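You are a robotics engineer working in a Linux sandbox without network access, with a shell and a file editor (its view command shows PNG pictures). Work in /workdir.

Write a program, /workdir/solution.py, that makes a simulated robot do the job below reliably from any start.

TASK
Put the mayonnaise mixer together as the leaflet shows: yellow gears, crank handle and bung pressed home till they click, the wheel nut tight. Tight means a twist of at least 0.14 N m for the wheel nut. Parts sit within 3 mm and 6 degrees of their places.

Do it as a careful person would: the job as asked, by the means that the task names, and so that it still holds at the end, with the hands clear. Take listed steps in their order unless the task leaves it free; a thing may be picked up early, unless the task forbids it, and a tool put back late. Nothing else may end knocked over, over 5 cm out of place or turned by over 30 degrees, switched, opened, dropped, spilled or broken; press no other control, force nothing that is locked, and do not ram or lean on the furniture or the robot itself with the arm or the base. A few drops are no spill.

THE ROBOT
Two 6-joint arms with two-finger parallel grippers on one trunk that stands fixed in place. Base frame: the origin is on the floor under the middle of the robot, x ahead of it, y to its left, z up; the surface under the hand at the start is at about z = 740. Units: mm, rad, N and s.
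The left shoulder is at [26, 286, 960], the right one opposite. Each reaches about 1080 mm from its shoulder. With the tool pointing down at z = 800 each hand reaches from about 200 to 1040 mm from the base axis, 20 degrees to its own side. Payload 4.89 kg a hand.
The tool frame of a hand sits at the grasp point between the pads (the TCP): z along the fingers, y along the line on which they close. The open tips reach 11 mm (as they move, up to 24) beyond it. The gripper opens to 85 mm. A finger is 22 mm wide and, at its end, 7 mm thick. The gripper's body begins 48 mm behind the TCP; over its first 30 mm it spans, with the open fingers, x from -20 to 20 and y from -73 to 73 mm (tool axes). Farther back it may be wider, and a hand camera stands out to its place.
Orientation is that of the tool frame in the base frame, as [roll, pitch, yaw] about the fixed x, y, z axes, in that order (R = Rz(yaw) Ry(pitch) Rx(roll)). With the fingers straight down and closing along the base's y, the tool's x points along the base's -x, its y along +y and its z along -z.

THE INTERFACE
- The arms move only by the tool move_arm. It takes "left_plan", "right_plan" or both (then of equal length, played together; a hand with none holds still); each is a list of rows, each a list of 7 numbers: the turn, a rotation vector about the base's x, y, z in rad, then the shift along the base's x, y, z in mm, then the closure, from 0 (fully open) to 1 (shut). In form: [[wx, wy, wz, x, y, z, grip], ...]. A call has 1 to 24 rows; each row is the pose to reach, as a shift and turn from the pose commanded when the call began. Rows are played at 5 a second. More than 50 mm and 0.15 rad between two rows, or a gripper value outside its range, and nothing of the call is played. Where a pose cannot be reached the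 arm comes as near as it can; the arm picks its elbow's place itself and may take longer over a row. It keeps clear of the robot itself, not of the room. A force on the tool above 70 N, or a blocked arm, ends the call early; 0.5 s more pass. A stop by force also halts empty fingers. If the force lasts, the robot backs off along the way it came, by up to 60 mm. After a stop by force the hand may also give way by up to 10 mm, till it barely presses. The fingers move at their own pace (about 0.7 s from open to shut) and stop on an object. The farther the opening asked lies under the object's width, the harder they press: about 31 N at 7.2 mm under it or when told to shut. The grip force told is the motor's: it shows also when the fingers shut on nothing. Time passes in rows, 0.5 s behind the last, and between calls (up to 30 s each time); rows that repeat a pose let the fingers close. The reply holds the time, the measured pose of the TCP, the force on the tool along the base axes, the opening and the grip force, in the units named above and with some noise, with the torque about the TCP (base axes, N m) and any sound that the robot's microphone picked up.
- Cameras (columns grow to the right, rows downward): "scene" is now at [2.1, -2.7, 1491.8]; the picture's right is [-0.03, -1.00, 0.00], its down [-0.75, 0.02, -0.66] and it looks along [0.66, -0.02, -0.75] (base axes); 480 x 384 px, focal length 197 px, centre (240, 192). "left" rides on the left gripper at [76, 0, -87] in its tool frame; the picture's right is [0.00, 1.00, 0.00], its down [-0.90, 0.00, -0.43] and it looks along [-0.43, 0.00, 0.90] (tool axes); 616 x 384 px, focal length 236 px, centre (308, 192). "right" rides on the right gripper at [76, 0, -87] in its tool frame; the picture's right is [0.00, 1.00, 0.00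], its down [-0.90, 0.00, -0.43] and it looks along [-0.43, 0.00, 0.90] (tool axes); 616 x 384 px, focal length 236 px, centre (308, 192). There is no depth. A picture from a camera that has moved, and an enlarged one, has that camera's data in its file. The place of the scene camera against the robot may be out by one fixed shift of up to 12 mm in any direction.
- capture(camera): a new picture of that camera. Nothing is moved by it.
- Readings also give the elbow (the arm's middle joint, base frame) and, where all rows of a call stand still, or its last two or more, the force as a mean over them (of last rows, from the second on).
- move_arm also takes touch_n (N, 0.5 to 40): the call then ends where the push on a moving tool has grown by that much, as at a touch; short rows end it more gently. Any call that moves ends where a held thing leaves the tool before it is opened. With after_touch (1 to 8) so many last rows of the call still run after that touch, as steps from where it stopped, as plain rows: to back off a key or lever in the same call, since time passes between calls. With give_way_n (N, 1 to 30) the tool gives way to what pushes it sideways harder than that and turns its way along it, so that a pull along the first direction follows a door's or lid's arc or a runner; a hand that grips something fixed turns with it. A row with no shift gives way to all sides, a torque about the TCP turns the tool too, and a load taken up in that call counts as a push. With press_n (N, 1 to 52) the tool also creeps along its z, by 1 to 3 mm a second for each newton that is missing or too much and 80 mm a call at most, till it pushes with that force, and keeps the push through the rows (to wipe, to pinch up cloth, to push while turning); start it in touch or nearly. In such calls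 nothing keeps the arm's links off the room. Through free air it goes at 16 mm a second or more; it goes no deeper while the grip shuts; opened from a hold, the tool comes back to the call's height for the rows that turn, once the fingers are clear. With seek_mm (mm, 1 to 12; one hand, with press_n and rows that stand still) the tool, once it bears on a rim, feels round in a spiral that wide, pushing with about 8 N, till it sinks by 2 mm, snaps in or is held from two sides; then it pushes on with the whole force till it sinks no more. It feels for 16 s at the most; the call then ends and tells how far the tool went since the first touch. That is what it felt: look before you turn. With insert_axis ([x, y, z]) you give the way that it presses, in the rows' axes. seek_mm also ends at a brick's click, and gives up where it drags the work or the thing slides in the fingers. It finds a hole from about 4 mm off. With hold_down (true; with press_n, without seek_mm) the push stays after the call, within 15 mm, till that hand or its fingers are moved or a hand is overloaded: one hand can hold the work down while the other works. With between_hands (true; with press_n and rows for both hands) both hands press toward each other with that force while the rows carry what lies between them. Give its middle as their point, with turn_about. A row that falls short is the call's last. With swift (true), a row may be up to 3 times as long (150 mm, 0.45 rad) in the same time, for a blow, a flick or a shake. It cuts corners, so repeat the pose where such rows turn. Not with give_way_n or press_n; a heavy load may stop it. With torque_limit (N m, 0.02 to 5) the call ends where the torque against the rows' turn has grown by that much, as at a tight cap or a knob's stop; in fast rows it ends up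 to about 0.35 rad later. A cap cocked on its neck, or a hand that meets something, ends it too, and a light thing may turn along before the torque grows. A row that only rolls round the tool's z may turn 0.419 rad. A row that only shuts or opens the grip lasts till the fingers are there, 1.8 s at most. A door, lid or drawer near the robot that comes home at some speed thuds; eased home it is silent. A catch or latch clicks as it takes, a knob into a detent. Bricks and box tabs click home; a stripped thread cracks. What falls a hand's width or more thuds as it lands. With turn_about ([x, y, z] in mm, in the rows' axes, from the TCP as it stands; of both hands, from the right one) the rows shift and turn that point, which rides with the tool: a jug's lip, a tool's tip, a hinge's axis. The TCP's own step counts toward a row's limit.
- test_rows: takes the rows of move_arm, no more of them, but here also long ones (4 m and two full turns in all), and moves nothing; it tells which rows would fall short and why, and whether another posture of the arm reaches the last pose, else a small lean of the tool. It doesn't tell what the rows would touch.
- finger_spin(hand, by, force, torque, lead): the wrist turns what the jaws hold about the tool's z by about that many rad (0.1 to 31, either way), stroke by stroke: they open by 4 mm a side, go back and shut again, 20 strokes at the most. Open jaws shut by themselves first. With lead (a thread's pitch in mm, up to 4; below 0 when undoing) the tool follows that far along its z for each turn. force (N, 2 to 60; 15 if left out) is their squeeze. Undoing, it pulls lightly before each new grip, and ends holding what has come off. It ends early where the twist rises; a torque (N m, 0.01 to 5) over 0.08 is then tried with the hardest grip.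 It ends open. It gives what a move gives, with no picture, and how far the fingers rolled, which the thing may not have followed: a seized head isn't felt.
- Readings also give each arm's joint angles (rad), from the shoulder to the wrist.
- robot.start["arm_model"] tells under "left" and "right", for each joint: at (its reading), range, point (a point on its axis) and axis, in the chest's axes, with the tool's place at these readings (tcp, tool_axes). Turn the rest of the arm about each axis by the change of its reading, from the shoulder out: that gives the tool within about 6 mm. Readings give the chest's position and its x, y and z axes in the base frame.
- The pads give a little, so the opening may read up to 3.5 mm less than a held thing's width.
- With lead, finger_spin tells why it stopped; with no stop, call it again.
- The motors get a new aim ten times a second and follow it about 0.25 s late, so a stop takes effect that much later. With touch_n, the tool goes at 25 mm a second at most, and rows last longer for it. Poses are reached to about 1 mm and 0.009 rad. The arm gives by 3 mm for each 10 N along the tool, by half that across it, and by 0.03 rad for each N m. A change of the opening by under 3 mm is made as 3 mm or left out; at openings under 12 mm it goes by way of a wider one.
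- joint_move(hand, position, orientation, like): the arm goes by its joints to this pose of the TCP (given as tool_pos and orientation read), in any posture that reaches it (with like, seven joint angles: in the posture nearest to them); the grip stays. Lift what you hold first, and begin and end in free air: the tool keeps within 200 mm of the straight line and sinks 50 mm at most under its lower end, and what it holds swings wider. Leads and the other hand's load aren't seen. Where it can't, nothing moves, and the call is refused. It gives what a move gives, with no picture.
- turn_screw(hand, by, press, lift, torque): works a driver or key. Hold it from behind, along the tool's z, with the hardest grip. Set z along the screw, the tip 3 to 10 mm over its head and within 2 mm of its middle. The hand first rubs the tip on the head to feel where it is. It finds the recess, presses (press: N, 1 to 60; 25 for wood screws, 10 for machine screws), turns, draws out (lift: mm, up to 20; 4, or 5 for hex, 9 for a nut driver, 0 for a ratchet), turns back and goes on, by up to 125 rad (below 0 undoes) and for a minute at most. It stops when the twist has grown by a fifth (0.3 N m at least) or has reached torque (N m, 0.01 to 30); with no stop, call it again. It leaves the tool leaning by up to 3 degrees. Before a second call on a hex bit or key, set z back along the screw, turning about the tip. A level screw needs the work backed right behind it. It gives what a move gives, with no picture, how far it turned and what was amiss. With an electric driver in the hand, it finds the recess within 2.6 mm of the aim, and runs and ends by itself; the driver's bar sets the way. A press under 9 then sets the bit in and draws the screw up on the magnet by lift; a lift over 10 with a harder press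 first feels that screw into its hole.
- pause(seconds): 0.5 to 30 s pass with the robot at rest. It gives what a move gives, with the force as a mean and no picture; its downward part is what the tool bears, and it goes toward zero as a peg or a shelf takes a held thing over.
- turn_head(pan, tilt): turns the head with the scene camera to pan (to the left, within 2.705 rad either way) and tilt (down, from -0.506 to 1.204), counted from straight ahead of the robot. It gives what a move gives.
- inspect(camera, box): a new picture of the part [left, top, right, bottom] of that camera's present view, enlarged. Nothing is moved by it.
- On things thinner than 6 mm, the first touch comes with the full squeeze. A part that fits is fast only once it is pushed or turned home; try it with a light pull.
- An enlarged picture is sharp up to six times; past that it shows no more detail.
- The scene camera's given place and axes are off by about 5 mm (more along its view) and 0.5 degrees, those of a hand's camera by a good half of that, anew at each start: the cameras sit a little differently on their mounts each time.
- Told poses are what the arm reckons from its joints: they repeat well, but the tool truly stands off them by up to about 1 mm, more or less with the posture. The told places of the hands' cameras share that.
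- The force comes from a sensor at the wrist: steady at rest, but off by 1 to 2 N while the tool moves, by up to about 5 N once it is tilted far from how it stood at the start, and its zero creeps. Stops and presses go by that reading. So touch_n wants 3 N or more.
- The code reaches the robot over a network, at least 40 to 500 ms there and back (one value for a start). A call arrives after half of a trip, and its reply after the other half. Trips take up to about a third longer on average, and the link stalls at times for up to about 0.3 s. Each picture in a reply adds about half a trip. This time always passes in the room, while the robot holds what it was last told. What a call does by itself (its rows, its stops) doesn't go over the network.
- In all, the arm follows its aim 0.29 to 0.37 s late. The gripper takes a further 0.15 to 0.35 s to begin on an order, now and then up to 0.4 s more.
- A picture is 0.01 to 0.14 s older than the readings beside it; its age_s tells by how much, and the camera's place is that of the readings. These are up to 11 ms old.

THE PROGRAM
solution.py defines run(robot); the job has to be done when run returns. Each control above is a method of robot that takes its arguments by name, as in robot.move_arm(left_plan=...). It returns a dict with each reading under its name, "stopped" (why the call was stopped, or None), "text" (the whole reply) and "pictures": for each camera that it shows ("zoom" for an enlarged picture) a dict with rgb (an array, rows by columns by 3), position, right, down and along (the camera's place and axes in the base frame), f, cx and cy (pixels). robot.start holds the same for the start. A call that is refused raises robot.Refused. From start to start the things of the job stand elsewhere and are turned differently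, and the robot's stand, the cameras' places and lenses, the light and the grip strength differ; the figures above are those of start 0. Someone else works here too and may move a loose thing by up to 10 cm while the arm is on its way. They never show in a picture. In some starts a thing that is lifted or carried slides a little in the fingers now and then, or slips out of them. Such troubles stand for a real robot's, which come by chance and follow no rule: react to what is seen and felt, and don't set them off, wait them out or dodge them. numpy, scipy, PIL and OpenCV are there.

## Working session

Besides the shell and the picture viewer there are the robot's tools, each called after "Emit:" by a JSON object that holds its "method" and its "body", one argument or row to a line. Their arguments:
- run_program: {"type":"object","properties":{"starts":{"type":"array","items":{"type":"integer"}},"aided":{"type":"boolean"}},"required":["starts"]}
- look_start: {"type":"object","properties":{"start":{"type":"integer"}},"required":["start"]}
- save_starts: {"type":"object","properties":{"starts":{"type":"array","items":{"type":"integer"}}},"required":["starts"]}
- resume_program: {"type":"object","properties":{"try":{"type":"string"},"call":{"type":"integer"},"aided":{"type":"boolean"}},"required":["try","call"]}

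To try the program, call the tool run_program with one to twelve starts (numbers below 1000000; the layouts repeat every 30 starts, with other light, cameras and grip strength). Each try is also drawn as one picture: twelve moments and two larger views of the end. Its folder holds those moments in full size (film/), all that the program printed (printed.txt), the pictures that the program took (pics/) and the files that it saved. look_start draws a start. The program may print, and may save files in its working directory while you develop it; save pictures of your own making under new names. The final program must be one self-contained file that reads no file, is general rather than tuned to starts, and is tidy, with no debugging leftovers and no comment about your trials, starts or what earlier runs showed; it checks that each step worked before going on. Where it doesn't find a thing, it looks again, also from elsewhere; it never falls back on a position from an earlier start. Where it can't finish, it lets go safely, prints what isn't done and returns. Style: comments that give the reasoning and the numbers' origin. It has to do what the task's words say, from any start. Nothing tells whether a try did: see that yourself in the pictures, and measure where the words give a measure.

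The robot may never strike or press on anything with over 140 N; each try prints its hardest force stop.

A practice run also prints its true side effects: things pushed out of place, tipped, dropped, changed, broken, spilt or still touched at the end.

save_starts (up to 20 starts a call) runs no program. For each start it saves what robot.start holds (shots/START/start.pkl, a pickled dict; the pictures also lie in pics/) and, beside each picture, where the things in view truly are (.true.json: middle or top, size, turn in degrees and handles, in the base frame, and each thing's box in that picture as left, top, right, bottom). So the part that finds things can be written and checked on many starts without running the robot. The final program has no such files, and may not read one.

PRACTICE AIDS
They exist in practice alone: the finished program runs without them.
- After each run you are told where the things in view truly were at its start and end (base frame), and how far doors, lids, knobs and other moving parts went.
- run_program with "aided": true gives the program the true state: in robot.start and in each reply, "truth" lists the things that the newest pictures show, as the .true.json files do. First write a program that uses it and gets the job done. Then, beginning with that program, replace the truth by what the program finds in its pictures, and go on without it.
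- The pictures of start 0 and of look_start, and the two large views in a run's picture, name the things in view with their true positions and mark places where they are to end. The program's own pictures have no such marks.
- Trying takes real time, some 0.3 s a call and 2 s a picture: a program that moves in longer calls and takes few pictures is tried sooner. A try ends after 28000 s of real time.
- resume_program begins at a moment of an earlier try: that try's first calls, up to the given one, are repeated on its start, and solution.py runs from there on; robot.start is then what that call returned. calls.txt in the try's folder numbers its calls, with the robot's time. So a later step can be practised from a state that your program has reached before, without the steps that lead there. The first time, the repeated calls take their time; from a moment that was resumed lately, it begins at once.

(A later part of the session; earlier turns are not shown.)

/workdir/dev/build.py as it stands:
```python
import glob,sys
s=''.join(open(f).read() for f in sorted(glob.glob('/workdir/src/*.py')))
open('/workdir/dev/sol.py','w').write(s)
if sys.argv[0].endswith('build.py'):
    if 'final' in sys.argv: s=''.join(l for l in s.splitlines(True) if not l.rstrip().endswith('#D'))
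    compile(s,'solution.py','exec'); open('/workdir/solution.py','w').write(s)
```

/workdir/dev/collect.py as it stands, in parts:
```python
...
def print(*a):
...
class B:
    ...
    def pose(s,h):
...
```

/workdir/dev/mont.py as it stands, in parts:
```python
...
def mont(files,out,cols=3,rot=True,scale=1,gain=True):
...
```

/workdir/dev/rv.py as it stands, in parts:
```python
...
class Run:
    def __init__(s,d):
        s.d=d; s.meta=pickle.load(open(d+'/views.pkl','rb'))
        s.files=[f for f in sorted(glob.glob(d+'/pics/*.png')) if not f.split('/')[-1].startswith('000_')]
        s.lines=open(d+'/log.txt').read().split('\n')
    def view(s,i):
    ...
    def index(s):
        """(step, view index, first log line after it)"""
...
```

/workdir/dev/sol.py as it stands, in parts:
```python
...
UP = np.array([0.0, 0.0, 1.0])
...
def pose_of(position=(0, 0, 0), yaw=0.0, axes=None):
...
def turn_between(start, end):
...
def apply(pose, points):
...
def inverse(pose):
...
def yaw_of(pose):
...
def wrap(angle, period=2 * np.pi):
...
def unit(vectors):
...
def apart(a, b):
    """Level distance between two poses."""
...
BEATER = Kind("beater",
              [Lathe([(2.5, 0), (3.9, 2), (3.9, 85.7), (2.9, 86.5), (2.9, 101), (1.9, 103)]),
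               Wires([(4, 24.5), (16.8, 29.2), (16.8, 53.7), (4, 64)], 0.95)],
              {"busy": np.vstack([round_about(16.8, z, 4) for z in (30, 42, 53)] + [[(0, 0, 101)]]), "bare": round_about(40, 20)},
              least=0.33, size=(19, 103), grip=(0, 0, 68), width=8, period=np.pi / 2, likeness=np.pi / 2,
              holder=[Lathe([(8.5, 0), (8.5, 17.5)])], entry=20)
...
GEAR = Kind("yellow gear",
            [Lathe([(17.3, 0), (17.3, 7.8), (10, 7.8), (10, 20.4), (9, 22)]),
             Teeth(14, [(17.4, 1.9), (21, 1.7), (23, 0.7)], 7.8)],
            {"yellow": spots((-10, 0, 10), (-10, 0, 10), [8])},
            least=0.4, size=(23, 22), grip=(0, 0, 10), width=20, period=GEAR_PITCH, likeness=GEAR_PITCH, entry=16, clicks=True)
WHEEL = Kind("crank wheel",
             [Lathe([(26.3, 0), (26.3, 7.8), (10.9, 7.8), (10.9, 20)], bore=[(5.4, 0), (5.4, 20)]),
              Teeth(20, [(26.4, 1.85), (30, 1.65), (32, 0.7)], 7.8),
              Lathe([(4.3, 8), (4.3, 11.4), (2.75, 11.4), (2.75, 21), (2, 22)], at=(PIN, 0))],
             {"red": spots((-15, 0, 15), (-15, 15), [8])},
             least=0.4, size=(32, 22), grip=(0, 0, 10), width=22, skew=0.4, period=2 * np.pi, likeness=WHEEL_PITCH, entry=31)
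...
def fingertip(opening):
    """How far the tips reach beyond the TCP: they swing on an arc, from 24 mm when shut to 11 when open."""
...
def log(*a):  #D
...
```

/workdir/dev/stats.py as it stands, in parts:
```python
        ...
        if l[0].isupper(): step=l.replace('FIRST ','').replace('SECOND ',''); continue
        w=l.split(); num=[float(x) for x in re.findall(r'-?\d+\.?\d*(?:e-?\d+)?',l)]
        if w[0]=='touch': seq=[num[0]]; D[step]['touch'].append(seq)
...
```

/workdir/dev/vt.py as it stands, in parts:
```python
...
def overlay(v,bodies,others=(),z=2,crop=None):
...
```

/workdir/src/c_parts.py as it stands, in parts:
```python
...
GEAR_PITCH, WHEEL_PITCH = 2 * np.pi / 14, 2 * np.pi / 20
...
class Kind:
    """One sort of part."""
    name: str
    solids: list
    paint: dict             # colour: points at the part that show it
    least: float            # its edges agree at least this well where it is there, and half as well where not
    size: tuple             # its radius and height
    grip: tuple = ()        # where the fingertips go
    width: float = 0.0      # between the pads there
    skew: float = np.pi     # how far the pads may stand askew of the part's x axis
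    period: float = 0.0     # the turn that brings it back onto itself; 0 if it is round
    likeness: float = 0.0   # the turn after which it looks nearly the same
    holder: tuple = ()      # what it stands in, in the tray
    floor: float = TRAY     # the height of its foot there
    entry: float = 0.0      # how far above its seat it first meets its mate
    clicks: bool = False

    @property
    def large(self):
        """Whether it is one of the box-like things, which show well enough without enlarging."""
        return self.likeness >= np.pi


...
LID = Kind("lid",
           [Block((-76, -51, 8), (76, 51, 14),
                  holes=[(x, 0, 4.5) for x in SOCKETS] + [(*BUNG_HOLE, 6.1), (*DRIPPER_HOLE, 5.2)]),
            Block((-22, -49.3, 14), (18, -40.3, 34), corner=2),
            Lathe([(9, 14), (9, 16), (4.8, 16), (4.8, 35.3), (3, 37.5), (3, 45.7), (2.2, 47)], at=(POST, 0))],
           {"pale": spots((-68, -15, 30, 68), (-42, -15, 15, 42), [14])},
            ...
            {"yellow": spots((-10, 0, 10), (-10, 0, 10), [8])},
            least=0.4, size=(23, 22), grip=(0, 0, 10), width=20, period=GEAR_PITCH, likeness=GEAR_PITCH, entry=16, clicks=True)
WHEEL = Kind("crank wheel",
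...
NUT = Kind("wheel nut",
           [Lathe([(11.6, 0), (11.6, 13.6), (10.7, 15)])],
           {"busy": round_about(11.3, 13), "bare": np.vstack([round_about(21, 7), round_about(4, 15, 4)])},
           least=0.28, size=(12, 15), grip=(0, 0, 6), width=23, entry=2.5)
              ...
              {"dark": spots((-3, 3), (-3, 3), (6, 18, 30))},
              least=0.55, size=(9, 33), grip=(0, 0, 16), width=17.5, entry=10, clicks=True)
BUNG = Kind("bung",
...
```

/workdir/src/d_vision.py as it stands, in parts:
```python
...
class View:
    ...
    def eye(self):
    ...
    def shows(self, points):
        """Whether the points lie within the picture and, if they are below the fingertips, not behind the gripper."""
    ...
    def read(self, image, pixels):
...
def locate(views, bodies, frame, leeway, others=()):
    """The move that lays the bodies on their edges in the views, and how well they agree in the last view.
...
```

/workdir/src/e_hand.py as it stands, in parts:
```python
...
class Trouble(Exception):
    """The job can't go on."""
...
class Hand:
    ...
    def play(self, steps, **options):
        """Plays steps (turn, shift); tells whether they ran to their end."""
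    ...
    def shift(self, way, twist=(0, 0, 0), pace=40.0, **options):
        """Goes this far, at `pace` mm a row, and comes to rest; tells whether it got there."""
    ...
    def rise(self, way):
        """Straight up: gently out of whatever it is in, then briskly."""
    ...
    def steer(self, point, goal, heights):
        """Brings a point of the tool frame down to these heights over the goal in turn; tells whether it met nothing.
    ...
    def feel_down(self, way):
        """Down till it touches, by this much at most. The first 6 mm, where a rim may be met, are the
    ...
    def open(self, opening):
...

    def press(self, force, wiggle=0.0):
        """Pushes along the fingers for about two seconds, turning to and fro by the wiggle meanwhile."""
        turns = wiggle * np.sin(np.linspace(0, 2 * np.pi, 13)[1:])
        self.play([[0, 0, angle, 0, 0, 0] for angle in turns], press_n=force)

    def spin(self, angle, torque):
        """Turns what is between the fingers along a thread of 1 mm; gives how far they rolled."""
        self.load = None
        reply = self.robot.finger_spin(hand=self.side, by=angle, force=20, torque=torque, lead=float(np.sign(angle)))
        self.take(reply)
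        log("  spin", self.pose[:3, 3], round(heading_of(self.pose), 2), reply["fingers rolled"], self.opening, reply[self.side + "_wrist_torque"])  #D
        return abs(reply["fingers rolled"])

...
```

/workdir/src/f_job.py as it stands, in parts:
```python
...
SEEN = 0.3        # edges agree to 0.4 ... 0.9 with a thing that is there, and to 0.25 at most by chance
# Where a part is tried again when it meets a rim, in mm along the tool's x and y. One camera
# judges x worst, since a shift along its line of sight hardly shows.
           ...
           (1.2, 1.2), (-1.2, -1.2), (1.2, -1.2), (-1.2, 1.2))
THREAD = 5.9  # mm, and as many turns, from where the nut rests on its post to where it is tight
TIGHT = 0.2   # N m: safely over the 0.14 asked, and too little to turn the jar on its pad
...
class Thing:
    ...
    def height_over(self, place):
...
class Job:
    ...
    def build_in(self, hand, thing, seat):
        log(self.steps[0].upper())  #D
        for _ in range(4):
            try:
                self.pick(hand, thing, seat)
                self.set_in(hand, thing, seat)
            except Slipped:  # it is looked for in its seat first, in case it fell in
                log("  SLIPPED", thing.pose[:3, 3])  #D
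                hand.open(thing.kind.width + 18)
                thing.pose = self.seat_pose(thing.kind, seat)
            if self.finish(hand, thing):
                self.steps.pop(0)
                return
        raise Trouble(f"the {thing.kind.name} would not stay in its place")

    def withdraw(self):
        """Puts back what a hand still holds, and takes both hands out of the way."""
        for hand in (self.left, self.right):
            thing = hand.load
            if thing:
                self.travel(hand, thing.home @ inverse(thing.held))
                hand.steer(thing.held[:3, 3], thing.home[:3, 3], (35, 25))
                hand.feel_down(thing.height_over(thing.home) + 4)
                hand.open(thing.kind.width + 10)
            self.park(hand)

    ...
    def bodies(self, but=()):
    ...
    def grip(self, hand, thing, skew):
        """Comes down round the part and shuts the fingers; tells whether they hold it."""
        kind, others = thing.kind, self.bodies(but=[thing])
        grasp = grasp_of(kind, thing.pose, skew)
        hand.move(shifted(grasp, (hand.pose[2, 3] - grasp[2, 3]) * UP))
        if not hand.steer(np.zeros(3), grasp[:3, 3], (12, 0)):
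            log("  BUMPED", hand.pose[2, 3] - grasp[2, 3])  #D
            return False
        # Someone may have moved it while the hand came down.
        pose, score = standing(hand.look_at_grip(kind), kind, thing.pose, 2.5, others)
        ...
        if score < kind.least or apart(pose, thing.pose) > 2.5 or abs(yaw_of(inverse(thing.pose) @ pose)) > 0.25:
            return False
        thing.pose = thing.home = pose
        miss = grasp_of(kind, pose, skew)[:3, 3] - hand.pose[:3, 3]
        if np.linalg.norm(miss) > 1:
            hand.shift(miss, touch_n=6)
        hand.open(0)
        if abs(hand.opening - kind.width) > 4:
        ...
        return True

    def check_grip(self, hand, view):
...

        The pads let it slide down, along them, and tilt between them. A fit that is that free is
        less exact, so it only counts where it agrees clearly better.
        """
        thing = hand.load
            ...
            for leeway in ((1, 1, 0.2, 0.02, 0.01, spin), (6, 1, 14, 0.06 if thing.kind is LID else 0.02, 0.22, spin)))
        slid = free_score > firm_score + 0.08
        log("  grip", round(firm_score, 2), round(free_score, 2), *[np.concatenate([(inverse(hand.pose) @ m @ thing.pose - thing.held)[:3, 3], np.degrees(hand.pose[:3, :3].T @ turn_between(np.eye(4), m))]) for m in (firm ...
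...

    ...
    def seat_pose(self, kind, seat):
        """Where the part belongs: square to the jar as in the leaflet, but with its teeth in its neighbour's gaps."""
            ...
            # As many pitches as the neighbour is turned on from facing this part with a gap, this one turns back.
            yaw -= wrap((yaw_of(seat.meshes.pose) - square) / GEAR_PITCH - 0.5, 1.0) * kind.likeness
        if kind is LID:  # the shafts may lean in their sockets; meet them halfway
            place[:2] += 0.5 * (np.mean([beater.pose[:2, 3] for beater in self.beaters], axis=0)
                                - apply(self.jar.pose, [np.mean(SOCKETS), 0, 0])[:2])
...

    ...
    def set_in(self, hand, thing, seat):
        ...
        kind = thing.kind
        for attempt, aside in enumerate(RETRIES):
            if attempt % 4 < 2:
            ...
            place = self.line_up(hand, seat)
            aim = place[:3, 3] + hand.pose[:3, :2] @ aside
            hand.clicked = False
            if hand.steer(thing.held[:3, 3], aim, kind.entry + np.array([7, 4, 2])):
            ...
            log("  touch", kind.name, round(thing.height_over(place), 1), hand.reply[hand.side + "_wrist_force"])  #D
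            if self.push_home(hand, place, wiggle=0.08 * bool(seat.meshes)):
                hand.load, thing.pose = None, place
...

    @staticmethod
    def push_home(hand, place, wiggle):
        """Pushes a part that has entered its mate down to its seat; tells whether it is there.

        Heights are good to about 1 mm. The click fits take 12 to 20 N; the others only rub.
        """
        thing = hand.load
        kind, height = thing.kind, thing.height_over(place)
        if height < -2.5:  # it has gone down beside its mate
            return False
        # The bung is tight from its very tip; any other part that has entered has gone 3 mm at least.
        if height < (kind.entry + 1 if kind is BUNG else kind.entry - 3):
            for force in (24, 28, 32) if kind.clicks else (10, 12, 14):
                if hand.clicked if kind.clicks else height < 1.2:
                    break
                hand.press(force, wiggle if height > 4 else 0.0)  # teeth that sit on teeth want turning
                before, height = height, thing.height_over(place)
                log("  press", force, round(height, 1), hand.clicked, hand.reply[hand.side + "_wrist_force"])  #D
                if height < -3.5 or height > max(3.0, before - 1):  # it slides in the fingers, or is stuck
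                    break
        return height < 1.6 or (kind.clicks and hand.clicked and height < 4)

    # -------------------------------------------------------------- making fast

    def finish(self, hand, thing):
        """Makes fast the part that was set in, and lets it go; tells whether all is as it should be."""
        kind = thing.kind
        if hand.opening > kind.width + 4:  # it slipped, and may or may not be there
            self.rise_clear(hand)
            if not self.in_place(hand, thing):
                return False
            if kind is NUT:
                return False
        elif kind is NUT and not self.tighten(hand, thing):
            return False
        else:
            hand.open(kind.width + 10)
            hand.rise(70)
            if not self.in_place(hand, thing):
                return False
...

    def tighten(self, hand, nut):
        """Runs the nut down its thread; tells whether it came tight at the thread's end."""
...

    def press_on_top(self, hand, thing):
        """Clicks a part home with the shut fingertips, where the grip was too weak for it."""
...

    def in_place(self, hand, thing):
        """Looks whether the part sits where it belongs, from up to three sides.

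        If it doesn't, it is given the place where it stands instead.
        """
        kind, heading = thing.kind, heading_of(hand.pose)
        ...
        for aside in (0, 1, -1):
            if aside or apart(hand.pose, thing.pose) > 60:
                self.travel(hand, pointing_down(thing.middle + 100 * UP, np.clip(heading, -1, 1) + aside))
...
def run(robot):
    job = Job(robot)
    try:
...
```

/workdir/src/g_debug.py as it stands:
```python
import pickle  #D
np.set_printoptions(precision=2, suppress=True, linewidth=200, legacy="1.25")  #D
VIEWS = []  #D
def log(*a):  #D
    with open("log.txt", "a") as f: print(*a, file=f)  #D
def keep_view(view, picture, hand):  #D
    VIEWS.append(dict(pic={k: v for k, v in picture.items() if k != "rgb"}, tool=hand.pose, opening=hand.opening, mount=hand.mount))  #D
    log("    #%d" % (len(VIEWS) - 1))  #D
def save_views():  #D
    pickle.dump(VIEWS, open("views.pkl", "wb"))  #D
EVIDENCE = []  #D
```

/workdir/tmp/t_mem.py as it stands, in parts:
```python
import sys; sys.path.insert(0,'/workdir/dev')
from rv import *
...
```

```bash
cd /workdir && sed -i 's/opening=hand.opening, mount=hand.mount))/opening=hand.opening, mount=hand.mount, load=hand.load and (hand.load.kind.name, hand.load.held), things=[(t.kind.name, t.pose, t.seated) for t in JOB[0].things]))/' src/g_debug.py && echo 'JOB = []  #D' >> src/g_debug.py && sed -i 's/^    job = Job(robot)$/    job = Job(robot)\n    JOB[:] = [job]  #D/' src/f_job.py && cat > tmp/t_slide.py <<'E'
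import sys; sys.path.insert(0,'/workdir/dev')
from rv import *
KS={'GEAR':GEAR,'WHEEL':WHEEL,'BEATER':BEATER}
ims=[]
for d in sorted(glob.glob('/workdir/runs/013_start*')):
    if not os.path.exists(d+'/views.pkl'): continue
    r=Run(d); seen=set()
    for step,i,l in r.index():
        k=KS.get(step.split()[-1] if step else '')
        if not k: continue
        num=[float(x) for x in re.findall(r'-?\d+\.?\d*',l)]
        if l.startswith('pre'): yaw=np.radians(num[3])
        if l.startswith('gripped'):
            T=r.meta[i]['tool']; held=inverse(T)@pose_of(apply(T,num[2:5]),yaw)
        if l.startswith('grip ') and step not in seen:
            seen.add(step)
            v=r.view(i); T=r.meta[i]['tool']; pose=T@held; pads=T@pose_of([0,0,fingertip(r.meta[i]['opening'])-8])
            out=[]
            for lee in ((1,1,.2,.02,.01,.03),(6,1,14,.02,.22,.03),(6,1,14,.02,.22,min(.25,k.likeness/2))):
                m,s=locate([v],[(k.solids,pose)],pads,lee)
                out.append((s,np.concatenate([(inverse(T)@m@pose-held)[:3,3],np.degrees(T[:3,:3].T@turn_between(np.eye(4),m))]),m))
            if abs(out[2][0]-out[0][0])>.03 or out[0][0]<.5:
                print(d[-7:],step,*[f'{s:.2f} {p}' for s,p,m in out])
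                if k is not BEATER: ims.append(overlay(v,[(k.solids,out[2][2]@pose)],z=1.5,crop=(600,450)))
mont(ims,'/workdir/tmp/m.png',cols=2)
E
python tmp/t_slide.py
```

```text
start10 SECOND BEATER 0.56 [ 0.52 -0.66  0.02  0.19  0.01  0.16] 0.60 [ 0.26 -0.65  0.46  0.16 -0.26  0.54] 0.62 [ 0.23 -0.63  0.06  0.15 -0.48 -0.13]
_start5 SECOND GEAR 0.44 [-0.8   0.16 -0.02  0.09 -0.01 -0.48] 0.47 [-1.52  0.11  0.62  0.17 -0.53 -0.63] 0.63 [-1.26  0.19  0.46  0.02 -0.09  7.51]
_start6 FIRST BEATER 0.57 [-0.18 -0.39 -0.02  0.09  0.09 -0.37] 0.60 [-0.05 -0.44 -1.87  0.13 -0.63 -0.5 ] 0.61 [-0.19 -0.57 -1.16  0.18 -0.43 -2.31]
_start8 CRANK WHEEL 0.61 [ 0.32  0.06  0.02 -0.16  0.01  0.35] 0.63 [-0.1   0.04  0.66 -0.18 -0.83  0.28] 0.65 [-0.22 -0.    0.86 -0.12  0.02  0.48]
_start9 SECOND BEATER 0.52 [ 0.66 -0.12  0.01 -0.15  0.13  0.05] 0.63 [ 0.31 -0.15  1.85 -0.13  0.38  0.62] 0.64 [ 0.55 -0.19  1.24 -0.13  0.13  1.49]
_start9 CRANK WHEEL 0.25 [ 0.14 -0.43  0.02 -0.21 -0.04  0.29] 0.38 [-0.6  -0.53  2.2   0.    0.99 -0.12] 0.61 [-0.58 -0.56  2.2   0.06  0.92  3.68]
```

```bash
cd /workdir && python - <<'E'
def edit(p,pairs):
    s=open(p).read()
    for a,b in pairs:
        if isinstance(a,tuple):
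            i=s.index(a[0]); j=s.index(a[1],i); s=s[:i]+b+s[j:]
        else:
            assert s.count(a)==1,(s.count(a),a); s=s.replace(a,b)
    open(p,'w').write(s)
open('/workdir/dev/ed.py','w').write('''def edit(p,pairs):
    p='/workdir/src/'+p; s=open(p).read()
    for a,b in pairs:
        if isinstance(a,tuple):
            i=s.index(a[0]); j=s.index(a[1],i); s=s[:i]+b+s[j:]
        else:
            assert s.count(a)==1,(s.count(a),a); s=s.replace(a,b)
    open(p,'w').write(s)
''')
edit('/workdir/src/c_parts.py',[
("    clicks: bool = False\n","    snug: float = 0.0       # how far above its seat its click fit may begin to bind; 0 if it has none\n"),
("entry=16, clicks=True","entry=16, snug=3"),
("width=17.5, entry=10, clicks=True","width=17.5, entry=10, snug=3"),
("entry=10, clicks=True","entry=10, snug=11"),
])
edit('/workdir/src/e_hand.py',[
(("    def press(self","    def spin("),'''    def press(self, force):
        """Pushes along the fingers for about two seconds."""
        self.play([np.zeros(6)] * 12, press_n=force)

'''),
])
edit('/workdir/src/f_job.py',[
(("# Where a part is tried again","THREAD ="),'''# Where a part is tried again when it meets a rim: mm along the tool's x and y, and a turn for gear teeth.
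# One camera judges x worst, since a shift along its line of sight hardly shows.
RETRIES = ((0, 0, 0), (0, 0, 0), (1.2, 0, 0), (-1.2, 0, 0), (0, 1.1, 0.07), (0, -1.1, -0.07), (2.3, 0, 0), (-2.3, 0, 0),
           (1.2, 1.2, -0.07), (-1.2, -1.2, 0.07), (1.2, -1.2, 0.14), (-1.2, 1.2, -0.14))
'''),
(("            except Slipped:  # it is looked","        raise Trouble(f\"the {thing.kind.name} would not stay"),'''            except Slipped:  # it is looked for where it fell, which may be its seat
                log("  SLIPPED", thing.pose[:3, 3])  #D
                place = self.seat_pose(thing.kind, seat)
                fallen = pose_of([*thing.pose[:2, 3], thing.kind.floor], yaw_of(thing.pose))
                thing.pose = place if apart(fallen, place) < 10 else fallen
                continue
            if self.finish(hand, thing):
                thing.seated = True
                self.steps.pop(0)
                return
'''),
("""        The pads let it slide down, along them, and tilt between them. A fit that is that free is
        less exact, so it only counts where it agrees clearly better.
""","""        The pads let it slide down and along them, tilt between them and, where it is round, roll.
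        A fit that is that free is less exact, so it only counts where it agrees clearly better.
"""),
(("        thing = hand.load\n        spin, others = 0.03","        slid = free_score"),'''        thing = hand.load
        roll, others = min(thing.kind.likeness / 2, 0.25), self.bodies(but=[thing])
        leeways = ((1, 1, 0.2, 0.02, 0.01, min(roll, 0.03)),
                   (6, 1, 14, 0.06, 0.22, 0.03) if thing.kind is LID else (6, 1, 14, 0.02, 0.22, roll))
        (firm, firm_score), (free, free_score) = (locate([view], [thing.body], hand.pads, leeway, others)
                                                  for leeway in leeways)
'''),
("""            yaw -= wrap((yaw_of(seat.meshes.pose) - square) / GEAR_PITCH - 0.5, 1.0) * kind.likeness
""","""            yaw -= wrap((yaw_of(seat.meshes.pose) - square) / GEAR_PITCH - 0.5, 1.0) * kind.likeness
            place[:2] += 0.4 * unit(place[:2] - seat.meshes.pose[:2, 3])  # the play goes to the teeth's favour
"""),
("        for attempt, aside in enumerate(RETRIES):","        for attempt, (*aside, twist) in enumerate(RETRIES):"),
("""            aim = place[:3, 3] + hand.pose[:3, :2] @ aside
""","""            if seat.meshes and twist:
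                hand.shift(np.zeros(3), twist * UP)
            aim = place[:3, 3] + hand.pose[:3, :2] @ aside
"""),
("self.push_home(hand, place, wiggle=0.08 * bool(seat.meshes))","self.push_home(hand, place)"),
(("    @staticmethod\n    def push_home","    def tighten("),'''    @staticmethod
    def push_home(hand, place):
        """Pushes a part that has entered its mate down to its seat; tells whether it is there.

        Heights are good to about 1 mm. The click fits take 12 to 20 N; the others only rub.
        """
        thing = hand.load
        kind, height = thing.kind, thing.height_over(place)
        if height < -2.5:  # it has gone down beside its mate
            return False
        if height < max(kind.entry - 3, kind.snug):  # else it stands on a rim
            for more in (0, 2, 4, 6):
                if hand.clicked if kind.snug else height < 1.2:
                    break
                hand.press((24 if height < kind.snug else 10) + more)
                before, height = height, thing.height_over(place)
                log("  press", more, round(height, 1), hand.clicked, hand.reply[hand.side + "_wrist_force"])  #D
                if height < -3.5 or height > max(3.0, before - 1):  # it slides in the fingers, or is stuck
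                    break
        return hand.clicked or height < 1.6

    # -------------------------------------------------------------- making fast

    def finish(self, hand, thing):
        """Makes fast the part that was set in, and lets it go; tells whether it then sits in its place."""
        kind = thing.kind
        if kind is NUT and not self.tighten(hand, thing):
            return False
        hand.open(kind.width + 10)
        hand.rise(70)
        if kind.snug and not hand.clicked:
            self.press_on_top(hand, thing)
        if not self.in_place(hand, thing):
            return False
        if kind.snug and not hand.clicked:
            raise Trouble(f"the {kind.name} did not click")
        return True

'''),
(("    def press_on_top(","    def in_place("),'''    @staticmethod
    def press_on_top(hand, thing):
        """Clicks a part home with the shut fingertips, where the grip was too weak for it."""
        log("  NOCLICK")  #D
        top = apply(thing.pose, [0, 0, thing.kind.size[1]])
        hand.open(0)
        hand.steer([0, 0, fingertip(0)], top, thing.kind.entry + np.array([12, 4]))
        hand.feel_down(thing.kind.entry + 8)
        for force in (28, 38):
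            if not hand.clicked and hand.pose[2, 3] - fingertip(0) > top[2] - 3.5:  # else it isn't there
                hand.press(force)
                log("  top press", force, hand.pose[2, 3] - fingertip(0) - top[2], hand.clicked)  #D
        hand.rise(60)
        hand.open(thing.kind.width + 10)

'''),
("        If it doesn't, it is given the place where it stands instead.\n","        If it doesn't but is seen near there, it is given the place where it stands instead.\n"),
("            if aside or apart(hand.pose, thing.pose) > 60:","            if aside:"),
("""        else:
            thing.pose = thing.home
""",""),
])
E
python dev/build.py
```

```text
(no output)
```

Emit:
{"method": "run_program", "body": {
  "starts": [11,12,30,31,32,33,34,35,36,37,38,39]
}}

```text
start 11: the program ran to its end; ended at 787 s after 373 calls; force stops 0; side effects: none; picture: runs/014_start11/film.png
truly, at the start (base frame, mm): mixer jar middle [695.0, 38.0, 786.0], turned -157.0 degrees; mixer beater middle [594.0, 399.0, 795.0], turned -94.0 degrees; mixer beater middle [588.0, 299.0, 795.0], turned -94.0 degrees; mixer lid middle [750.0, 329.0, 768.0], turned -94.0 degrees; crank wheel middle [721.0, -329.0, 755.0], turned -92.0 degrees; oil dripper middle [831.0, -323.0, 775.0], turned -92.0 degrees; dripper needle middle [829.0, -393.0, 784.0], turned -92.0 degrees; small gear middle [616.0, -326.0, 755.0], turned -92.0 degrees; small gear middle [613.0, -426.0, 755.0], turned -92.0 degrees; wheel nut middle [718.0, -409.0, 751.0], turned -92.0 degrees; crank handle middle [716.0, -469.0, 760.0], turned -92.0 degrees; lid bung middle [827.0, -463.0, 758.0], turned -92.0 degrees; gear tray middle [724.0, -389.0, 753.0], turned -92.0 degrees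; whisk tray middle [690.0, 333.0, 751.0], turned -94.0 degrees
truly, at the end (base frame, mm): mixer jar middle [695.0, 38.0, 786.0], turned -157.0 degrees; mixer beater middle [726.0, 51.0, 807.0], turned -68.0 degrees; mixer beater middle [687.0, 35.0, 807.0], turned -68.0 degrees; mixer lid middle [695.0, 38.0, 850.0], turned -156.0 degrees; crank wheel middle [641.0, 14.0, 853.0], turned -157.0 degrees; oil dripper middle [757.0, 34.0, 859.0], turned -118.0 degrees; dripper needle middle [757.0, 34.0, 874.0], turned -94.0 degrees; small gear middle [726.0, 51.0, 854.0], turned -105.0 degrees; small gear middle [687.0, 35.0, 854.0], turned -67.0 degrees; wheel nut middle [641.0, 14.0, 871.0], turned -90.0 degrees; crank handle middle [620.0, 5.0, 870.0], turned -119.0 degrees; lid bung middle [734.0, 86.0, 844.0], turned -43.0 degrees; whisk tray middle [690.0, 333.0, 751.0], turned -94.0 degrees; gear tray middle [724.0, -389.0, 753.0], turned -92.0 degrees

start 12: the program ran to its end; ended at 744 s after 360 calls; force stops 0; side effects: none; picture: runs/014_start12/film.png
truly, at the start (base frame, mm): mixer jar middle [694.0, 20.0, 786.0], turned -172.0 degrees; mixer beater middle [562.0, 349.0, 795.0], turned -92.0 degrees; mixer beater middle [558.0, 249.0, 795.0], turned -92.0 degrees; mixer lid middle [719.0, 282.0, 768.0], turned -92.0 degrees; crank wheel middle [689.0, -231.0, 755.0], turned -92.0 degrees; oil dripper middle [799.0, -224.0, 775.0], turned -92.0 degrees; dripper needle middle [797.0, -294.0, 784.0], turned -92.0 degrees; small gear middle [584.0, -227.0, 755.0], turned -92.0 degrees; small gear middle [580.0, -327.0, 755.0], turned -92.0 degrees; wheel nut middle [686.0, -311.0, 751.0], turned -92.0 degrees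; crank handle middle [684.0, -371.0, 760.0], turned -92.0 degrees; lid bung middle [794.0, -364.0, 758.0], turned -92.0 degrees; gear tray middle [692.0, -291.0, 753.0], turned -92.0 degrees; whisk tray middle [659.0, 285.0, 751.0], turned -92.0 degrees
truly, at the end (base frame, mm): mixer jar middle [695.0, 20.0, 786.0], turned -172.0 degrees; mixer beater middle [687.0, 19.0, 807.0], turned -82.0 degrees; mixer beater middle [728.0, 24.0, 807.0], turned -82.0 degrees; mixer lid middle [695.0, 20.0, 850.0], turned -172.0 degrees; crank wheel middle [637.0, 12.0, 853.0], turned -174.0 degrees; oil dripper middle [754.0, 0.0, 859.0], turned -119.0 degrees; dripper needle middle [754.0, 0.0, 874.0], turned -94.0 degrees; small gear middle [687.0, 19.0, 854.0], turned -83.0 degrees; small gear middle [728.0, 24.0, 854.0], turned -95.0 degrees; wheel nut middle [637.0, 12.0, 871.0], turned -93.0 degrees; crank handle middle [614.0, 9.0, 870.0], turned -123.0 degrees; lid bung middle [746.0, 55.0, 844.0], turned -59.0 degrees; whisk tray middle [659.0, 285.0, 751.0], turned -92.0 degrees; gear tray middle [692.0, -291.0, 753.0], turned -92.0 degrees

start 30: the program ran to its end; ended at 814 s after 358 calls; force stops 0; side effects: none; picture: runs/014_start30/film.png
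truly, at the start (base frame, mm): mixer jar middle [685.0, -4.0, 786.0], turned 97.0 degrees; mixer beater middle [554.0, 364.0, 795.0], turned -85.0 degrees; mixer beater middle [563.0, 264.0, 795.0], turned -85.0 degrees; mixer lid middle [719.0, 318.0, 768.0], turned -85.0 degrees; crank wheel middle [636.0, -280.0, 755.0], turned -82.0 degrees; oil dripper middle [743.0, -255.0, 775.0], turned -82.0 degrees; dripper needle middle [753.0, -324.0, 784.0], turned -82.0 degrees; small gear middle [532.0, -295.0, 755.0], turned -82.0 degrees; small gear middle [546.0, -394.0, 755.0], turned -82.0 degrees; wheel nut middle [647.0, -360.0, 751.0], turned -82.0 degrees; crank handle middle [655.0, -419.0, 760.0], turned -82.0 degrees; lid bung middle [763.0, -394.0, 758.0], turned -82.0 degrees; whisk tray middle [659.0, 313.0, 751.0], turned -85.0 degrees; gear tray middle [649.0, -339.0, 753.0], turned -82.0 degrees
truly, at the end (base frame, mm): mixer jar middle [686.0, -4.0, 786.0], turned 97.0 degrees; mixer beater middle [690.0, -38.0, 807.0], turned -81.0 degrees; mixer beater middle [684.0, 4.0, 807.0], turned -83.0 degrees; mixer lid middle [686.0, -3.0, 850.0], turned 98.0 degrees; crank wheel middle [678.0, 55.0, 853.0], turned 96.0 degrees; oil dripper middle [665.0, -61.0, 859.0], turned -65.0 degrees; dripper needle middle [666.0, -61.0, 874.0], turned -79.0 degrees; small gear middle [690.0, -38.0, 854.0], turned -82.0 degrees; small gear middle [684.0, 4.0, 854.0], turned -147.0 degrees; wheel nut middle [678.0, 55.0, 871.0], turned -81.0 degrees; crank handle middle [675.0, 78.0, 870.0], turned -124.0 degrees; lid bung middle [721.0, -54.0, 844.0], turned -84.0 degrees; gear tray middle [649.0, -339.0, 753.0], turned -82.0 degrees; whisk tray middle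 [659.0, 313.0, 751.0], turned -85.0 degrees

start 31: the program ran to its end; ended at 809 s after 389 calls; force stops 0; side effects: none; picture: runs/014_start31/film.png
truly, at the start (base frame, mm): mixer jar middle [722.0, -90.0, 786.0], turned 30.0 degrees; mixer beater middle [658.0, 387.0, 795.0], turned -99.0 degrees; mixer beater middle [642.0, 288.0, 795.0], turned -99.0 degrees; mixer lid middle [806.0, 303.0, 768.0], turned -99.0 degrees; crank wheel middle [690.0, -283.0, 755.0], turned -86.0 degrees; oil dripper middle [799.0, -265.0, 775.0], turned -86.0 degrees; dripper needle middle [804.0, -335.0, 784.0], turned -86.0 degrees; small gear middle [585.0, -290.0, 755.0], turned -86.0 degrees; small gear middle [592.0, -390.0, 755.0], turned -86.0 degrees; wheel nut middle [695.0, -363.0, 751.0], turned -86.0 degrees; crank handle middle [699.0, -423.0, 760.0], turned -86.0 degrees; lid bung middle [809.0, -405.0, 758.0], turned -86.0 degrees; gear tray middle [699.0, -342.0, 753.0], turned -86.0 degrees; whisk tray middle [747.0, 312.0, 751.0], turned -99.0 degrees
truly, at the end (base frame, mm): mixer jar middle [722.0, -90.0, 786.0], turned 30.0 degrees; mixer beater middle [693.0, -108.0, 807.0], turned -59.0 degrees; mixer beater middle [729.0, -87.0, 807.0], turned -61.0 degrees; mixer lid middle [723.0, -90.0, 850.0], turned 30.0 degrees; crank wheel middle [773.0, -61.0, 853.0], turned 31.0 degrees; oil dripper middle [661.0, -93.0, 859.0], turned -66.0 degrees; dripper needle middle [662.0, -93.0, 874.0], turned -86.0 degrees; small gear middle [693.0, -108.0, 854.0], turned -98.0 degrees; small gear middle [729.0, -87.0, 854.0], turned -60.0 degrees; wheel nut middle [774.0, -61.0, 871.0], turned -86.0 degrees; crank handle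 middle [793.0, -49.0, 870.0], turned -5.0 degrees; lid bung middle [689.0, -142.0, 844.0], turned 29.0 degrees; gear tray middle [699.0, -342.0, 753.0], turned -86.0 degrees; whisk tray middle [747.0, 312.0, 751.0], turned -99.0 degrees

start 32: the program ran to its end; ended at 764 s after 363 calls; force stops 0; side effects: none; picture: runs/014_start32/film.png
truly, at the start (base frame, mm): mixer jar middle [721.0, -15.0, 786.0], turned -26.0 degrees; mixer beater middle [554.0, 378.0, 795.0], turned -91.0 degrees; mixer beater middle [552.0, 278.0, 795.0], turned -91.0 degrees; mixer lid middle [713.0, 314.0, 768.0], turned -91.0 degrees; crank wheel middle [636.0, -224.0, 755.0], turned -90.0 degrees; oil dripper middle [746.0, -213.0, 775.0], turned -90.0 degrees; dripper needle middle [746.0, -283.0, 784.0], turned -90.0 degrees; small gear middle [531.0, -224.0, 755.0], turned -90.0 degrees; small gear middle [531.0, -324.0, 755.0], turned -90.0 degrees; wheel nut middle [636.0, -304.0, 751.0], turned -90.0 degrees; crank handle middle [637.0, -364.0, 760.0], turned -90.0 degrees; lid bung middle [747.0, -353.0, 758.0], turned -90.0 degrees; gear tray middle [641.0, -284.0, 753.0], turned -90.0 degrees; whisk tray middle [653.0, 315.0, 751.0], turned -91.0 degrees
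truly, at the end (base frame, mm): mixer jar middle [721.0, -15.0, 786.0], turned -26.0 degrees; mixer beater middle [690.0, 0.0, 807.0], turned -116.0 degrees; mixer beater middle [728.0, -18.0, 807.0], turned -115.0 degrees; mixer lid middle [721.0, -15.0, 850.0], turned -26.0 degrees; crank wheel middle [774.0, -40.0, 853.0], turned -26.0 degrees; oil dripper middle [684.0, 35.0, 859.0], turned -66.0 degrees; dripper needle middle [684.0, 36.0, 874.0], turned -86.0 degrees; small gear middle [728.0, -18.0, 854.0], turned -116.0 degrees; small gear middle [690.0, 0.0, 854.0], turned -76.0 degrees; wheel nut middle [774.0, -40.0, 871.0], turned -91.0 degrees; crank handle middle [795.0, -50.0, 870.0], turned -71.0 degrees; lid bung middle [660.0, -16.0, 844.0], turned -30.0 degrees; whisk tray middle [653.0, 315.0, 751.0], turned -91.0 degrees; gear tray middle [641.0, -284.0, 753.0], turned -90.0 degrees

start 33: the program ran to its end; ended at 837 s after 364 calls; force stops 0; side effects: none; picture: runs/014_start33/film.png
truly, at the start (base frame, mm): mixer jar middle [633.0, -15.0, 786.0], turned 121.0 degrees; mixer beater middle [602.0, 386.0, 795.0], turned -91.0 degrees; mixer beater middle [600.0, 286.0, 795.0], turned -91.0 degrees; mixer lid middle [761.0, 323.0, 768.0], turned -91.0 degrees; crank wheel middle [646.0, -274.0, 755.0], turned -92.0 degrees; oil dripper middle [757.0, -267.0, 775.0], turned -92.0 degrees; dripper needle middle [754.0, -337.0, 784.0], turned -92.0 degrees; small gear middle [541.0, -270.0, 755.0], turned -92.0 degrees; small gear middle [538.0, -370.0, 755.0], turned -92.0 degrees; wheel nut middle [644.0, -353.0, 751.0], turned -92.0 degrees; crank handle middle [642.0, -413.0, 760.0], turned -92.0 degrees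; lid bung middle [752.0, -407.0, 758.0], turned -92.0 degrees; gear tray middle [650.0, -334.0, 753.0], turned -92.0 degrees; whisk tray middle [701.0, 324.0, 751.0], turned -91.0 degrees
truly, at the end (base frame, mm): mixer jar middle [633.0, -15.0, 786.0], turned 121.0 degrees; mixer beater middle [629.0, -8.0, 807.0], turned -150.0 degrees; mixer beater middle [651.0, -44.0, 807.0], turned -61.0 degrees; mixer lid middle [633.0, -14.0, 850.0], turned 121.0 degrees; crank wheel middle [602.0, 36.0, 853.0], turned 119.0 degrees; oil dripper middle [637.0, -76.0, 859.0], turned -116.0 degrees; dripper needle middle [637.0, -76.0, 874.0], turned -91.0 degrees; small gear middle [651.0, -44.0, 854.0], turned -85.0 degrees; small gear middle [629.0, -8.0, 854.0], turned -150.0 degrees; wheel nut middle [602.0, 36.0, 871.0], turned -91.0 degrees; crank handle middle [591.0, 57.0, 870.0], turned 158.0 degrees; lid bung middle [686.0, -47.0, 844.0], turned -127.0 degrees; gear tray middle [650.0, -334.0, 753.0], turned -92.0 degrees; whisk tray middle [701.0, 324.0, 751.0], turned -91.0 degrees

start 34: the program ran to its end; ended at 801 s after 368 calls; force stops 0; side effects: none; picture: runs/014_start34/film.png
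truly, at the start (base frame, mm): mixer jar middle [628.0, 29.0, 786.0], turned 1.0 degrees; mixer beater middle [527.0, 310.0, 795.0], turned -77.0 degrees; mixer beater middle [550.0, 213.0, 795.0], turned -77.0 degrees; mixer lid middle [697.0, 289.0, 768.0], turned -77.0 degrees; crank wheel middle [641.0, -295.0, 755.0], turned -91.0 degrees; oil dripper middle [751.0, -287.0, 775.0], turned -91.0 degrees; dripper needle middle [750.0, -357.0, 784.0], turned -91.0 degrees; small gear middle [536.0, -294.0, 755.0], turned -91.0 degrees; small gear middle [535.0, -394.0, 755.0], turned -91.0 degrees; wheel nut middle [640.0, -375.0, 751.0], turned -91.0 degrees; crank handle middle [639.0, -435.0, 760.0], turned -91.0 degrees; lid bung middle [749.0, -427.0, 758.0], turned -91.0 degrees; gear tray middle [645.0, -355.0, 753.0], turned -91.0 degrees; whisk tray middle [638.0, 275.0, 751.0], turned -77.0 degrees
truly, at the end (base frame, mm): mixer jar middle [628.0, 29.0, 786.0], turned 1.0 degrees; mixer beater middle [594.0, 28.0, 807.0], turned -89.0 degrees; mixer beater middle [636.0, 29.0, 807.0], turned -88.0 degrees; mixer lid middle [628.0, 28.0, 850.0], turned 1.0 degrees; crank wheel middle [687.0, 30.0, 853.0], turned 2.0 degrees; oil dripper middle [572.0, 55.0, 859.0], turned -63.0 degrees; dripper needle middle [572.0, 55.0, 874.0], turned -89.0 degrees; small gear middle [594.0, 28.0, 854.0], turned -101.0 degrees; small gear middle [636.0, 29.0, 854.0], turned -89.0 degrees; wheel nut middle [687.0, 30.0, 871.0], turned -82.0 degrees; crank handle middle [710.0, 30.0, 870.0], turned -134.0 degrees; lid bung middle [573.0, -1.0, 844.0], turned -65.0 degrees; gear tray middle [645.0, -355.0, 753.0], turned -91.0 degrees; whisk tray middle [638.0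, 275.0, 751.0], turned -77.0 degrees

start 35: the program ran to its end; ended at 810 s after 408 calls; force stops 0; side effects: none; picture: runs/014_start35/film.png
truly, at the start (base frame, mm): mixer jar middle [719.0, 2.0, 786.0], turned -117.0 degrees; mixer beater middle [614.0, 358.0, 795.0], turned -90.0 degrees; mixer beater middle [615.0, 258.0, 795.0], turned -90.0 degrees; mixer lid middle [775.0, 300.0, 768.0], turned -90.0 degrees; crank wheel middle [710.0, -290.0, 755.0], turned -93.0 degrees; oil dripper middle [820.0, -286.0, 775.0], turned -93.0 degrees; dripper needle middle [816.0, -356.0, 784.0], turned -93.0 degrees; small gear middle [605.0, -284.0, 755.0], turned -93.0 degrees; small gear middle [599.0, -384.0, 755.0], turned -93.0 degrees; wheel nut middle [705.0, -370.0, 751.0], turned -93.0 degrees; crank handle middle [702.0, -430.0, 760.0], turned -93.0 degrees; lid bung middle [812.0, -426.0, 758.0], turned -93.0 degrees; gear tray middle [711.0, -350.0, 753.0], turned -93.0 degrees; whisk tray middle [715.0, 299.0, 751.0], turned -90.0 degrees
truly, at the end (base frame, mm): mixer jar middle [719.0, 1.0, 786.0], turned -117.0 degrees; mixer beater middle [735.0, 32.0, 807.0], turned -116.0 degrees; mixer beater middle [716.0, -6.0, 807.0], turned -27.0 degrees; mixer lid middle [719.0, 2.0, 850.0], turned -117.0 degrees; crank wheel middle [693.0, -51.0, 853.0], turned -115.0 degrees; oil dripper middle [769.0, 38.0, 859.0], turned -120.0 degrees; dripper needle middle [769.0, 38.0, 874.0], turned -96.0 degrees; small gear middle [716.0, -6.0, 854.0], turned -54.0 degrees; small gear middle [735.0, 32.0, 854.0], turned -90.0 degrees; wheel nut middle [693.0, -51.0, 871.0], turned -103.0 degrees; crank handle middle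 [683.0, -72.0, 870.0], turned -70.0 degrees; lid bung middle [719.0, 63.0, 844.0], turned 175.0 degrees; gear tray middle [711.0, -350.0, 753.0], turned -93.0 degrees; whisk tray middle [715.0, 299.0, 751.0], turned -90.0 degrees

start 36: the program ran to its end; ended at 780 s after 377 calls; force stops 0; side effects: none; picture: runs/014_start36/film.png
truly, at the start (base frame, mm): mixer jar middle [689.0, 69.0, 786.0], turned 56.0 degrees; mixer beater middle [555.0, 405.0, 795.0], turned -92.0 degrees; mixer beater middle [552.0, 305.0, 795.0], turned -92.0 degrees; mixer lid middle [713.0, 340.0, 768.0], turned -92.0 degrees; crank wheel middle [649.0, -223.0, 755.0], turned -90.0 degrees; oil dripper middle [759.0, -212.0, 775.0], turned -90.0 degrees; dripper needle middle [760.0, -282.0, 784.0], turned -90.0 degrees; small gear middle [544.0, -224.0, 755.0], turned -90.0 degrees; small gear middle [545.0, -324.0, 755.0], turned -90.0 degrees; wheel nut middle [650.0, -303.0, 751.0], turned -90.0 degrees; crank handle middle [650.0, -363.0, 760.0], turned -90.0 degrees; lid bung middle [760.0, -352.0, 758.0], turned -90.0 degrees; whisk tray middle [653.0, 342.0, 751.0], turned -92.0 degrees; gear tray middle [655.0, -283.0, 753.0], turned -90.0 degrees
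truly, at the end (base frame, mm): mixer jar middle [689.0, 69.0, 786.0], turned 56.0 degrees; mixer beater middle [693.0, 75.0, 807.0], turned -35.0 degrees; mixer beater middle [670.0, 41.0, 807.0], turned -123.0 degrees; mixer lid middle [689.0, 69.0, 850.0], turned 56.0 degrees; crank wheel middle [722.0, 117.0, 853.0], turned 56.0 degrees; oil dripper middle [634.0, 38.0, 859.0], turned -63.0 degrees; dripper needle middle [634.0, 38.0, 874.0], turned -89.0 degrees; small gear middle [693.0, 75.0, 854.0], turned -35.0 degrees; small gear middle [670.0, 41.0, 854.0], turned -97.0 degrees; wheel nut middle [722.0, 117.0, 871.0], turned -89.0 degrees; crank handle middle [735.0, 136.0, 870.0], turned -70.0 degrees; lid bung middle [681.0, 7.0, 844.0], turned 52.0 degrees; whisk tray middle [653.0, 342.0, 751.0], turned -92.0 degrees; gear tray middle [655.0, -283.0, 753.0], turned -90.0 degrees

start 37: the program ran to its end; ended at 750 s after 382 calls; force stops 0; side effects: none; picture: runs/014_start37/film.png
truly, at the start (base frame, mm): mixer jar middle [567.0, 58.0, 786.0], turned 155.0 degrees; mixer beater middle [485.0, 381.0, 795.0], turned -80.0 degrees; mixer beater middle [502.0, 283.0, 795.0], turned -80.0 degrees; mixer lid middle [653.0, 349.0, 768.0], turned -80.0 degrees; crank wheel middle [603.0, -222.0, 755.0], turned -92.0 degrees; oil dripper middle [713.0, -216.0, 775.0], turned -92.0 degrees; dripper needle middle [711.0, -286.0, 784.0], turned -92.0 degrees; small gear middle [498.0, -218.0, 755.0], turned -92.0 degrees; small gear middle [494.0, -318.0, 755.0], turned -92.0 degrees; wheel nut middle [600.0, -302.0, 751.0], turned -92.0 degrees; crank handle middle [598.0, -362.0, 760.0], turned -92.0 degrees; lid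 bung middle [708.0, -356.0, 758.0], turned -92.0 degrees; gear tray middle [606.0, -282.0, 753.0], turned -92.0 degrees; whisk tray middle [594.0, 339.0, 751.0], turned -80.0 degrees
truly, at the end (base frame, mm): mixer jar middle [567.0, 58.0, 786.0], turned 155.0 degrees; mixer beater middle [598.0, 44.0, 807.0], turned -113.0 degrees; mixer beater middle [560.0, 62.0, 807.0], turned -114.0 degrees; mixer lid middle [567.0, 59.0, 850.0], turned 155.0 degrees; crank wheel middle [513.0, 84.0, 853.0], turned 155.0 degrees; oil dripper middle [605.0, 11.0, 859.0], turned -118.0 degrees; dripper needle middle [604.0, 11.0, 874.0], turned -92.0 degrees; small gear middle [560.0, 62.0, 854.0], turned -114.0 degrees; small gear middle [598.0, 44.0, 854.0], turned -102.0 degrees; wheel nut middle [513.0, 84.0, 871.0], turned -84.0 degrees; crank handle middle [492.0, 94.0, 870.0], turned -156.0 degrees; lid bung middle [628.0, 62.0, 844.0], turned -92.0 degrees; whisk tray middle [594.0, 339.0, 751.0], turned -80.0 degrees; gear tray middle [606.0, -282.0, 753.0], turned -92.0 degrees

start 38: the program ran to its end; ended at 804 s after 370 calls; force stops 0; side effects: none; picture: runs/014_start38/film.png
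truly, at the start (base frame, mm): mixer jar middle [643.0, 109.0, 786.0], turned -42.0 degrees; mixer beater middle [542.0, 496.0, 795.0], turned -92.0 degrees; mixer beater middle [538.0, 396.0, 795.0], turned -92.0 degrees; mixer lid middle [700.0, 430.0, 768.0], turned -92.0 degrees; crank wheel middle [593.0, -122.0, 755.0], turned -92.0 degrees; oil dripper middle [703.0, -116.0, 775.0], turned -92.0 degrees; dripper needle middle [701.0, -186.0, 784.0], turned -92.0 degrees; small gear middle [488.0, -118.0, 755.0], turned -92.0 degrees; small gear middle [484.0, -218.0, 755.0], turned -92.0 degrees; wheel nut middle [590.0, -202.0, 751.0], turned -92.0 degrees; crank handle middle [588.0, -262.0, 760.0], turned -92.0 degrees; lid bung middle [698.0, -256.0, 758.0], turned -92.0 degrees; gear tray middle [596.0, -182.0, 753.0], turned -92.0 degrees; whisk tray middle [640.0, 432.0, 751.0], turned -92.0 degrees; mixer leaflet middle [888.0, 52.0, 873.0], turned -88.0 degrees
truly, at the end (base frame, mm): mixer jar middle [643.0, 109.0, 786.0], turned -42.0 degrees; mixer beater middle [617.0, 132.0, 807.0], turned -133.0 degrees; mixer beater middle [649.0, 104.0, 807.0], turned -133.0 degrees; mixer lid middle [642.0, 109.0, 850.0], turned -42.0 degrees; crank wheel middle [686.0, 69.0, 853.0], turned -43.0 degrees; oil dripper middle [621.0, 167.0, 859.0], turned -65.0 degrees; dripper needle middle [621.0, 167.0, 874.0], turned -90.0 degrees; small gear middle [649.0, 104.0, 854.0], turned -132.0 degrees; small gear middle [617.0, 132.0, 854.0], turned -94.0 degrees; wheel nut middle [686.0, 69.0, 871.0], turned -83.0 degrees; crank handle middle [702.0, 54.0, 870.0], turned -130.0 degrees; lid bung middle [583.0, 126.0, 844.0], turned -110.0 degrees; whisk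 tray middle [640.0, 432.0, 751.0], turned -92.0 degrees; gear tray middle [596.0, -182.0, 753.0], turned -92.0 degrees

start 39: the program ran to its end; ended at 785 s after 381 calls; force stops 0; side effects: none; picture: runs/014_start39/film.png
truly, at the start (base frame, mm): mixer jar middle [585.0, 46.0, 786.0], turned 72.0 degrees; mixer beater middle [559.0, 477.0, 795.0], turned -85.0 degrees; mixer beater middle [567.0, 378.0, 795.0], turned -85.0 degrees; mixer lid middle [723.0, 430.0, 768.0], turned -85.0 degrees; crank wheel middle [623.0, -232.0, 755.0], turned -93.0 degrees; oil dripper middle [733.0, -228.0, 775.0], turned -93.0 degrees; dripper needle middle [729.0, -298.0, 784.0], turned -93.0 degrees; small gear middle [518.0, -225.0, 755.0], turned -93.0 degrees; small gear middle [512.0, -325.0, 755.0], turned -93.0 degrees; wheel nut middle [618.0, -311.0, 751.0], turned -93.0 degrees; crank handle middle [615.0, -371.0, 760.0], turned -93.0 degrees; lid bung middle [725.0, -368.0, 758.0], turned -93.0 degrees; gear tray middle [624.0, -292.0, 753.0], turned -93.0 degrees; whisk tray middle [664.0, 426.0, 751.0], turned -85.0 degrees; mixer leaflet middle [877.0, 64.0, 873.0], turned -89.0 degrees
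truly, at the end (base frame, mm): mixer jar middle [585.0, 47.0, 786.0], turned 72.0 degrees; mixer beater middle [575.0, 14.0, 807.0], turned -111.0 degrees; mixer beater middle [587.0, 54.0, 807.0], turned -19.0 degrees; mixer lid middle [585.0, 47.0, 850.0], turned 73.0 degrees; crank wheel middle [603.0, 103.0, 853.0], turned 72.0 degrees; oil dripper middle [542.0, 3.0, 859.0], turned -121.0 degrees; dripper needle middle [542.0, 3.0, 874.0], turned -96.0 degrees; small gear middle [587.0, 54.0, 854.0], turned -18.0 degrees; small gear middle [575.0, 14.0, 854.0], turned -82.0 degrees; wheel nut middle [603.0, 103.0, 871.0], turned -86.0 degrees; crank handle middle [610.0, 125.0, 870.0], turned -60.0 degrees; lid bung middle [595.0, -14.0, 844.0], turned -176.0 degrees; whisk tray middle [664.0, 426.0, 751.0], turned -85.0 degrees; gear tray middle [624.0, -292.0, 753.0], turned -93.0 degrees
```

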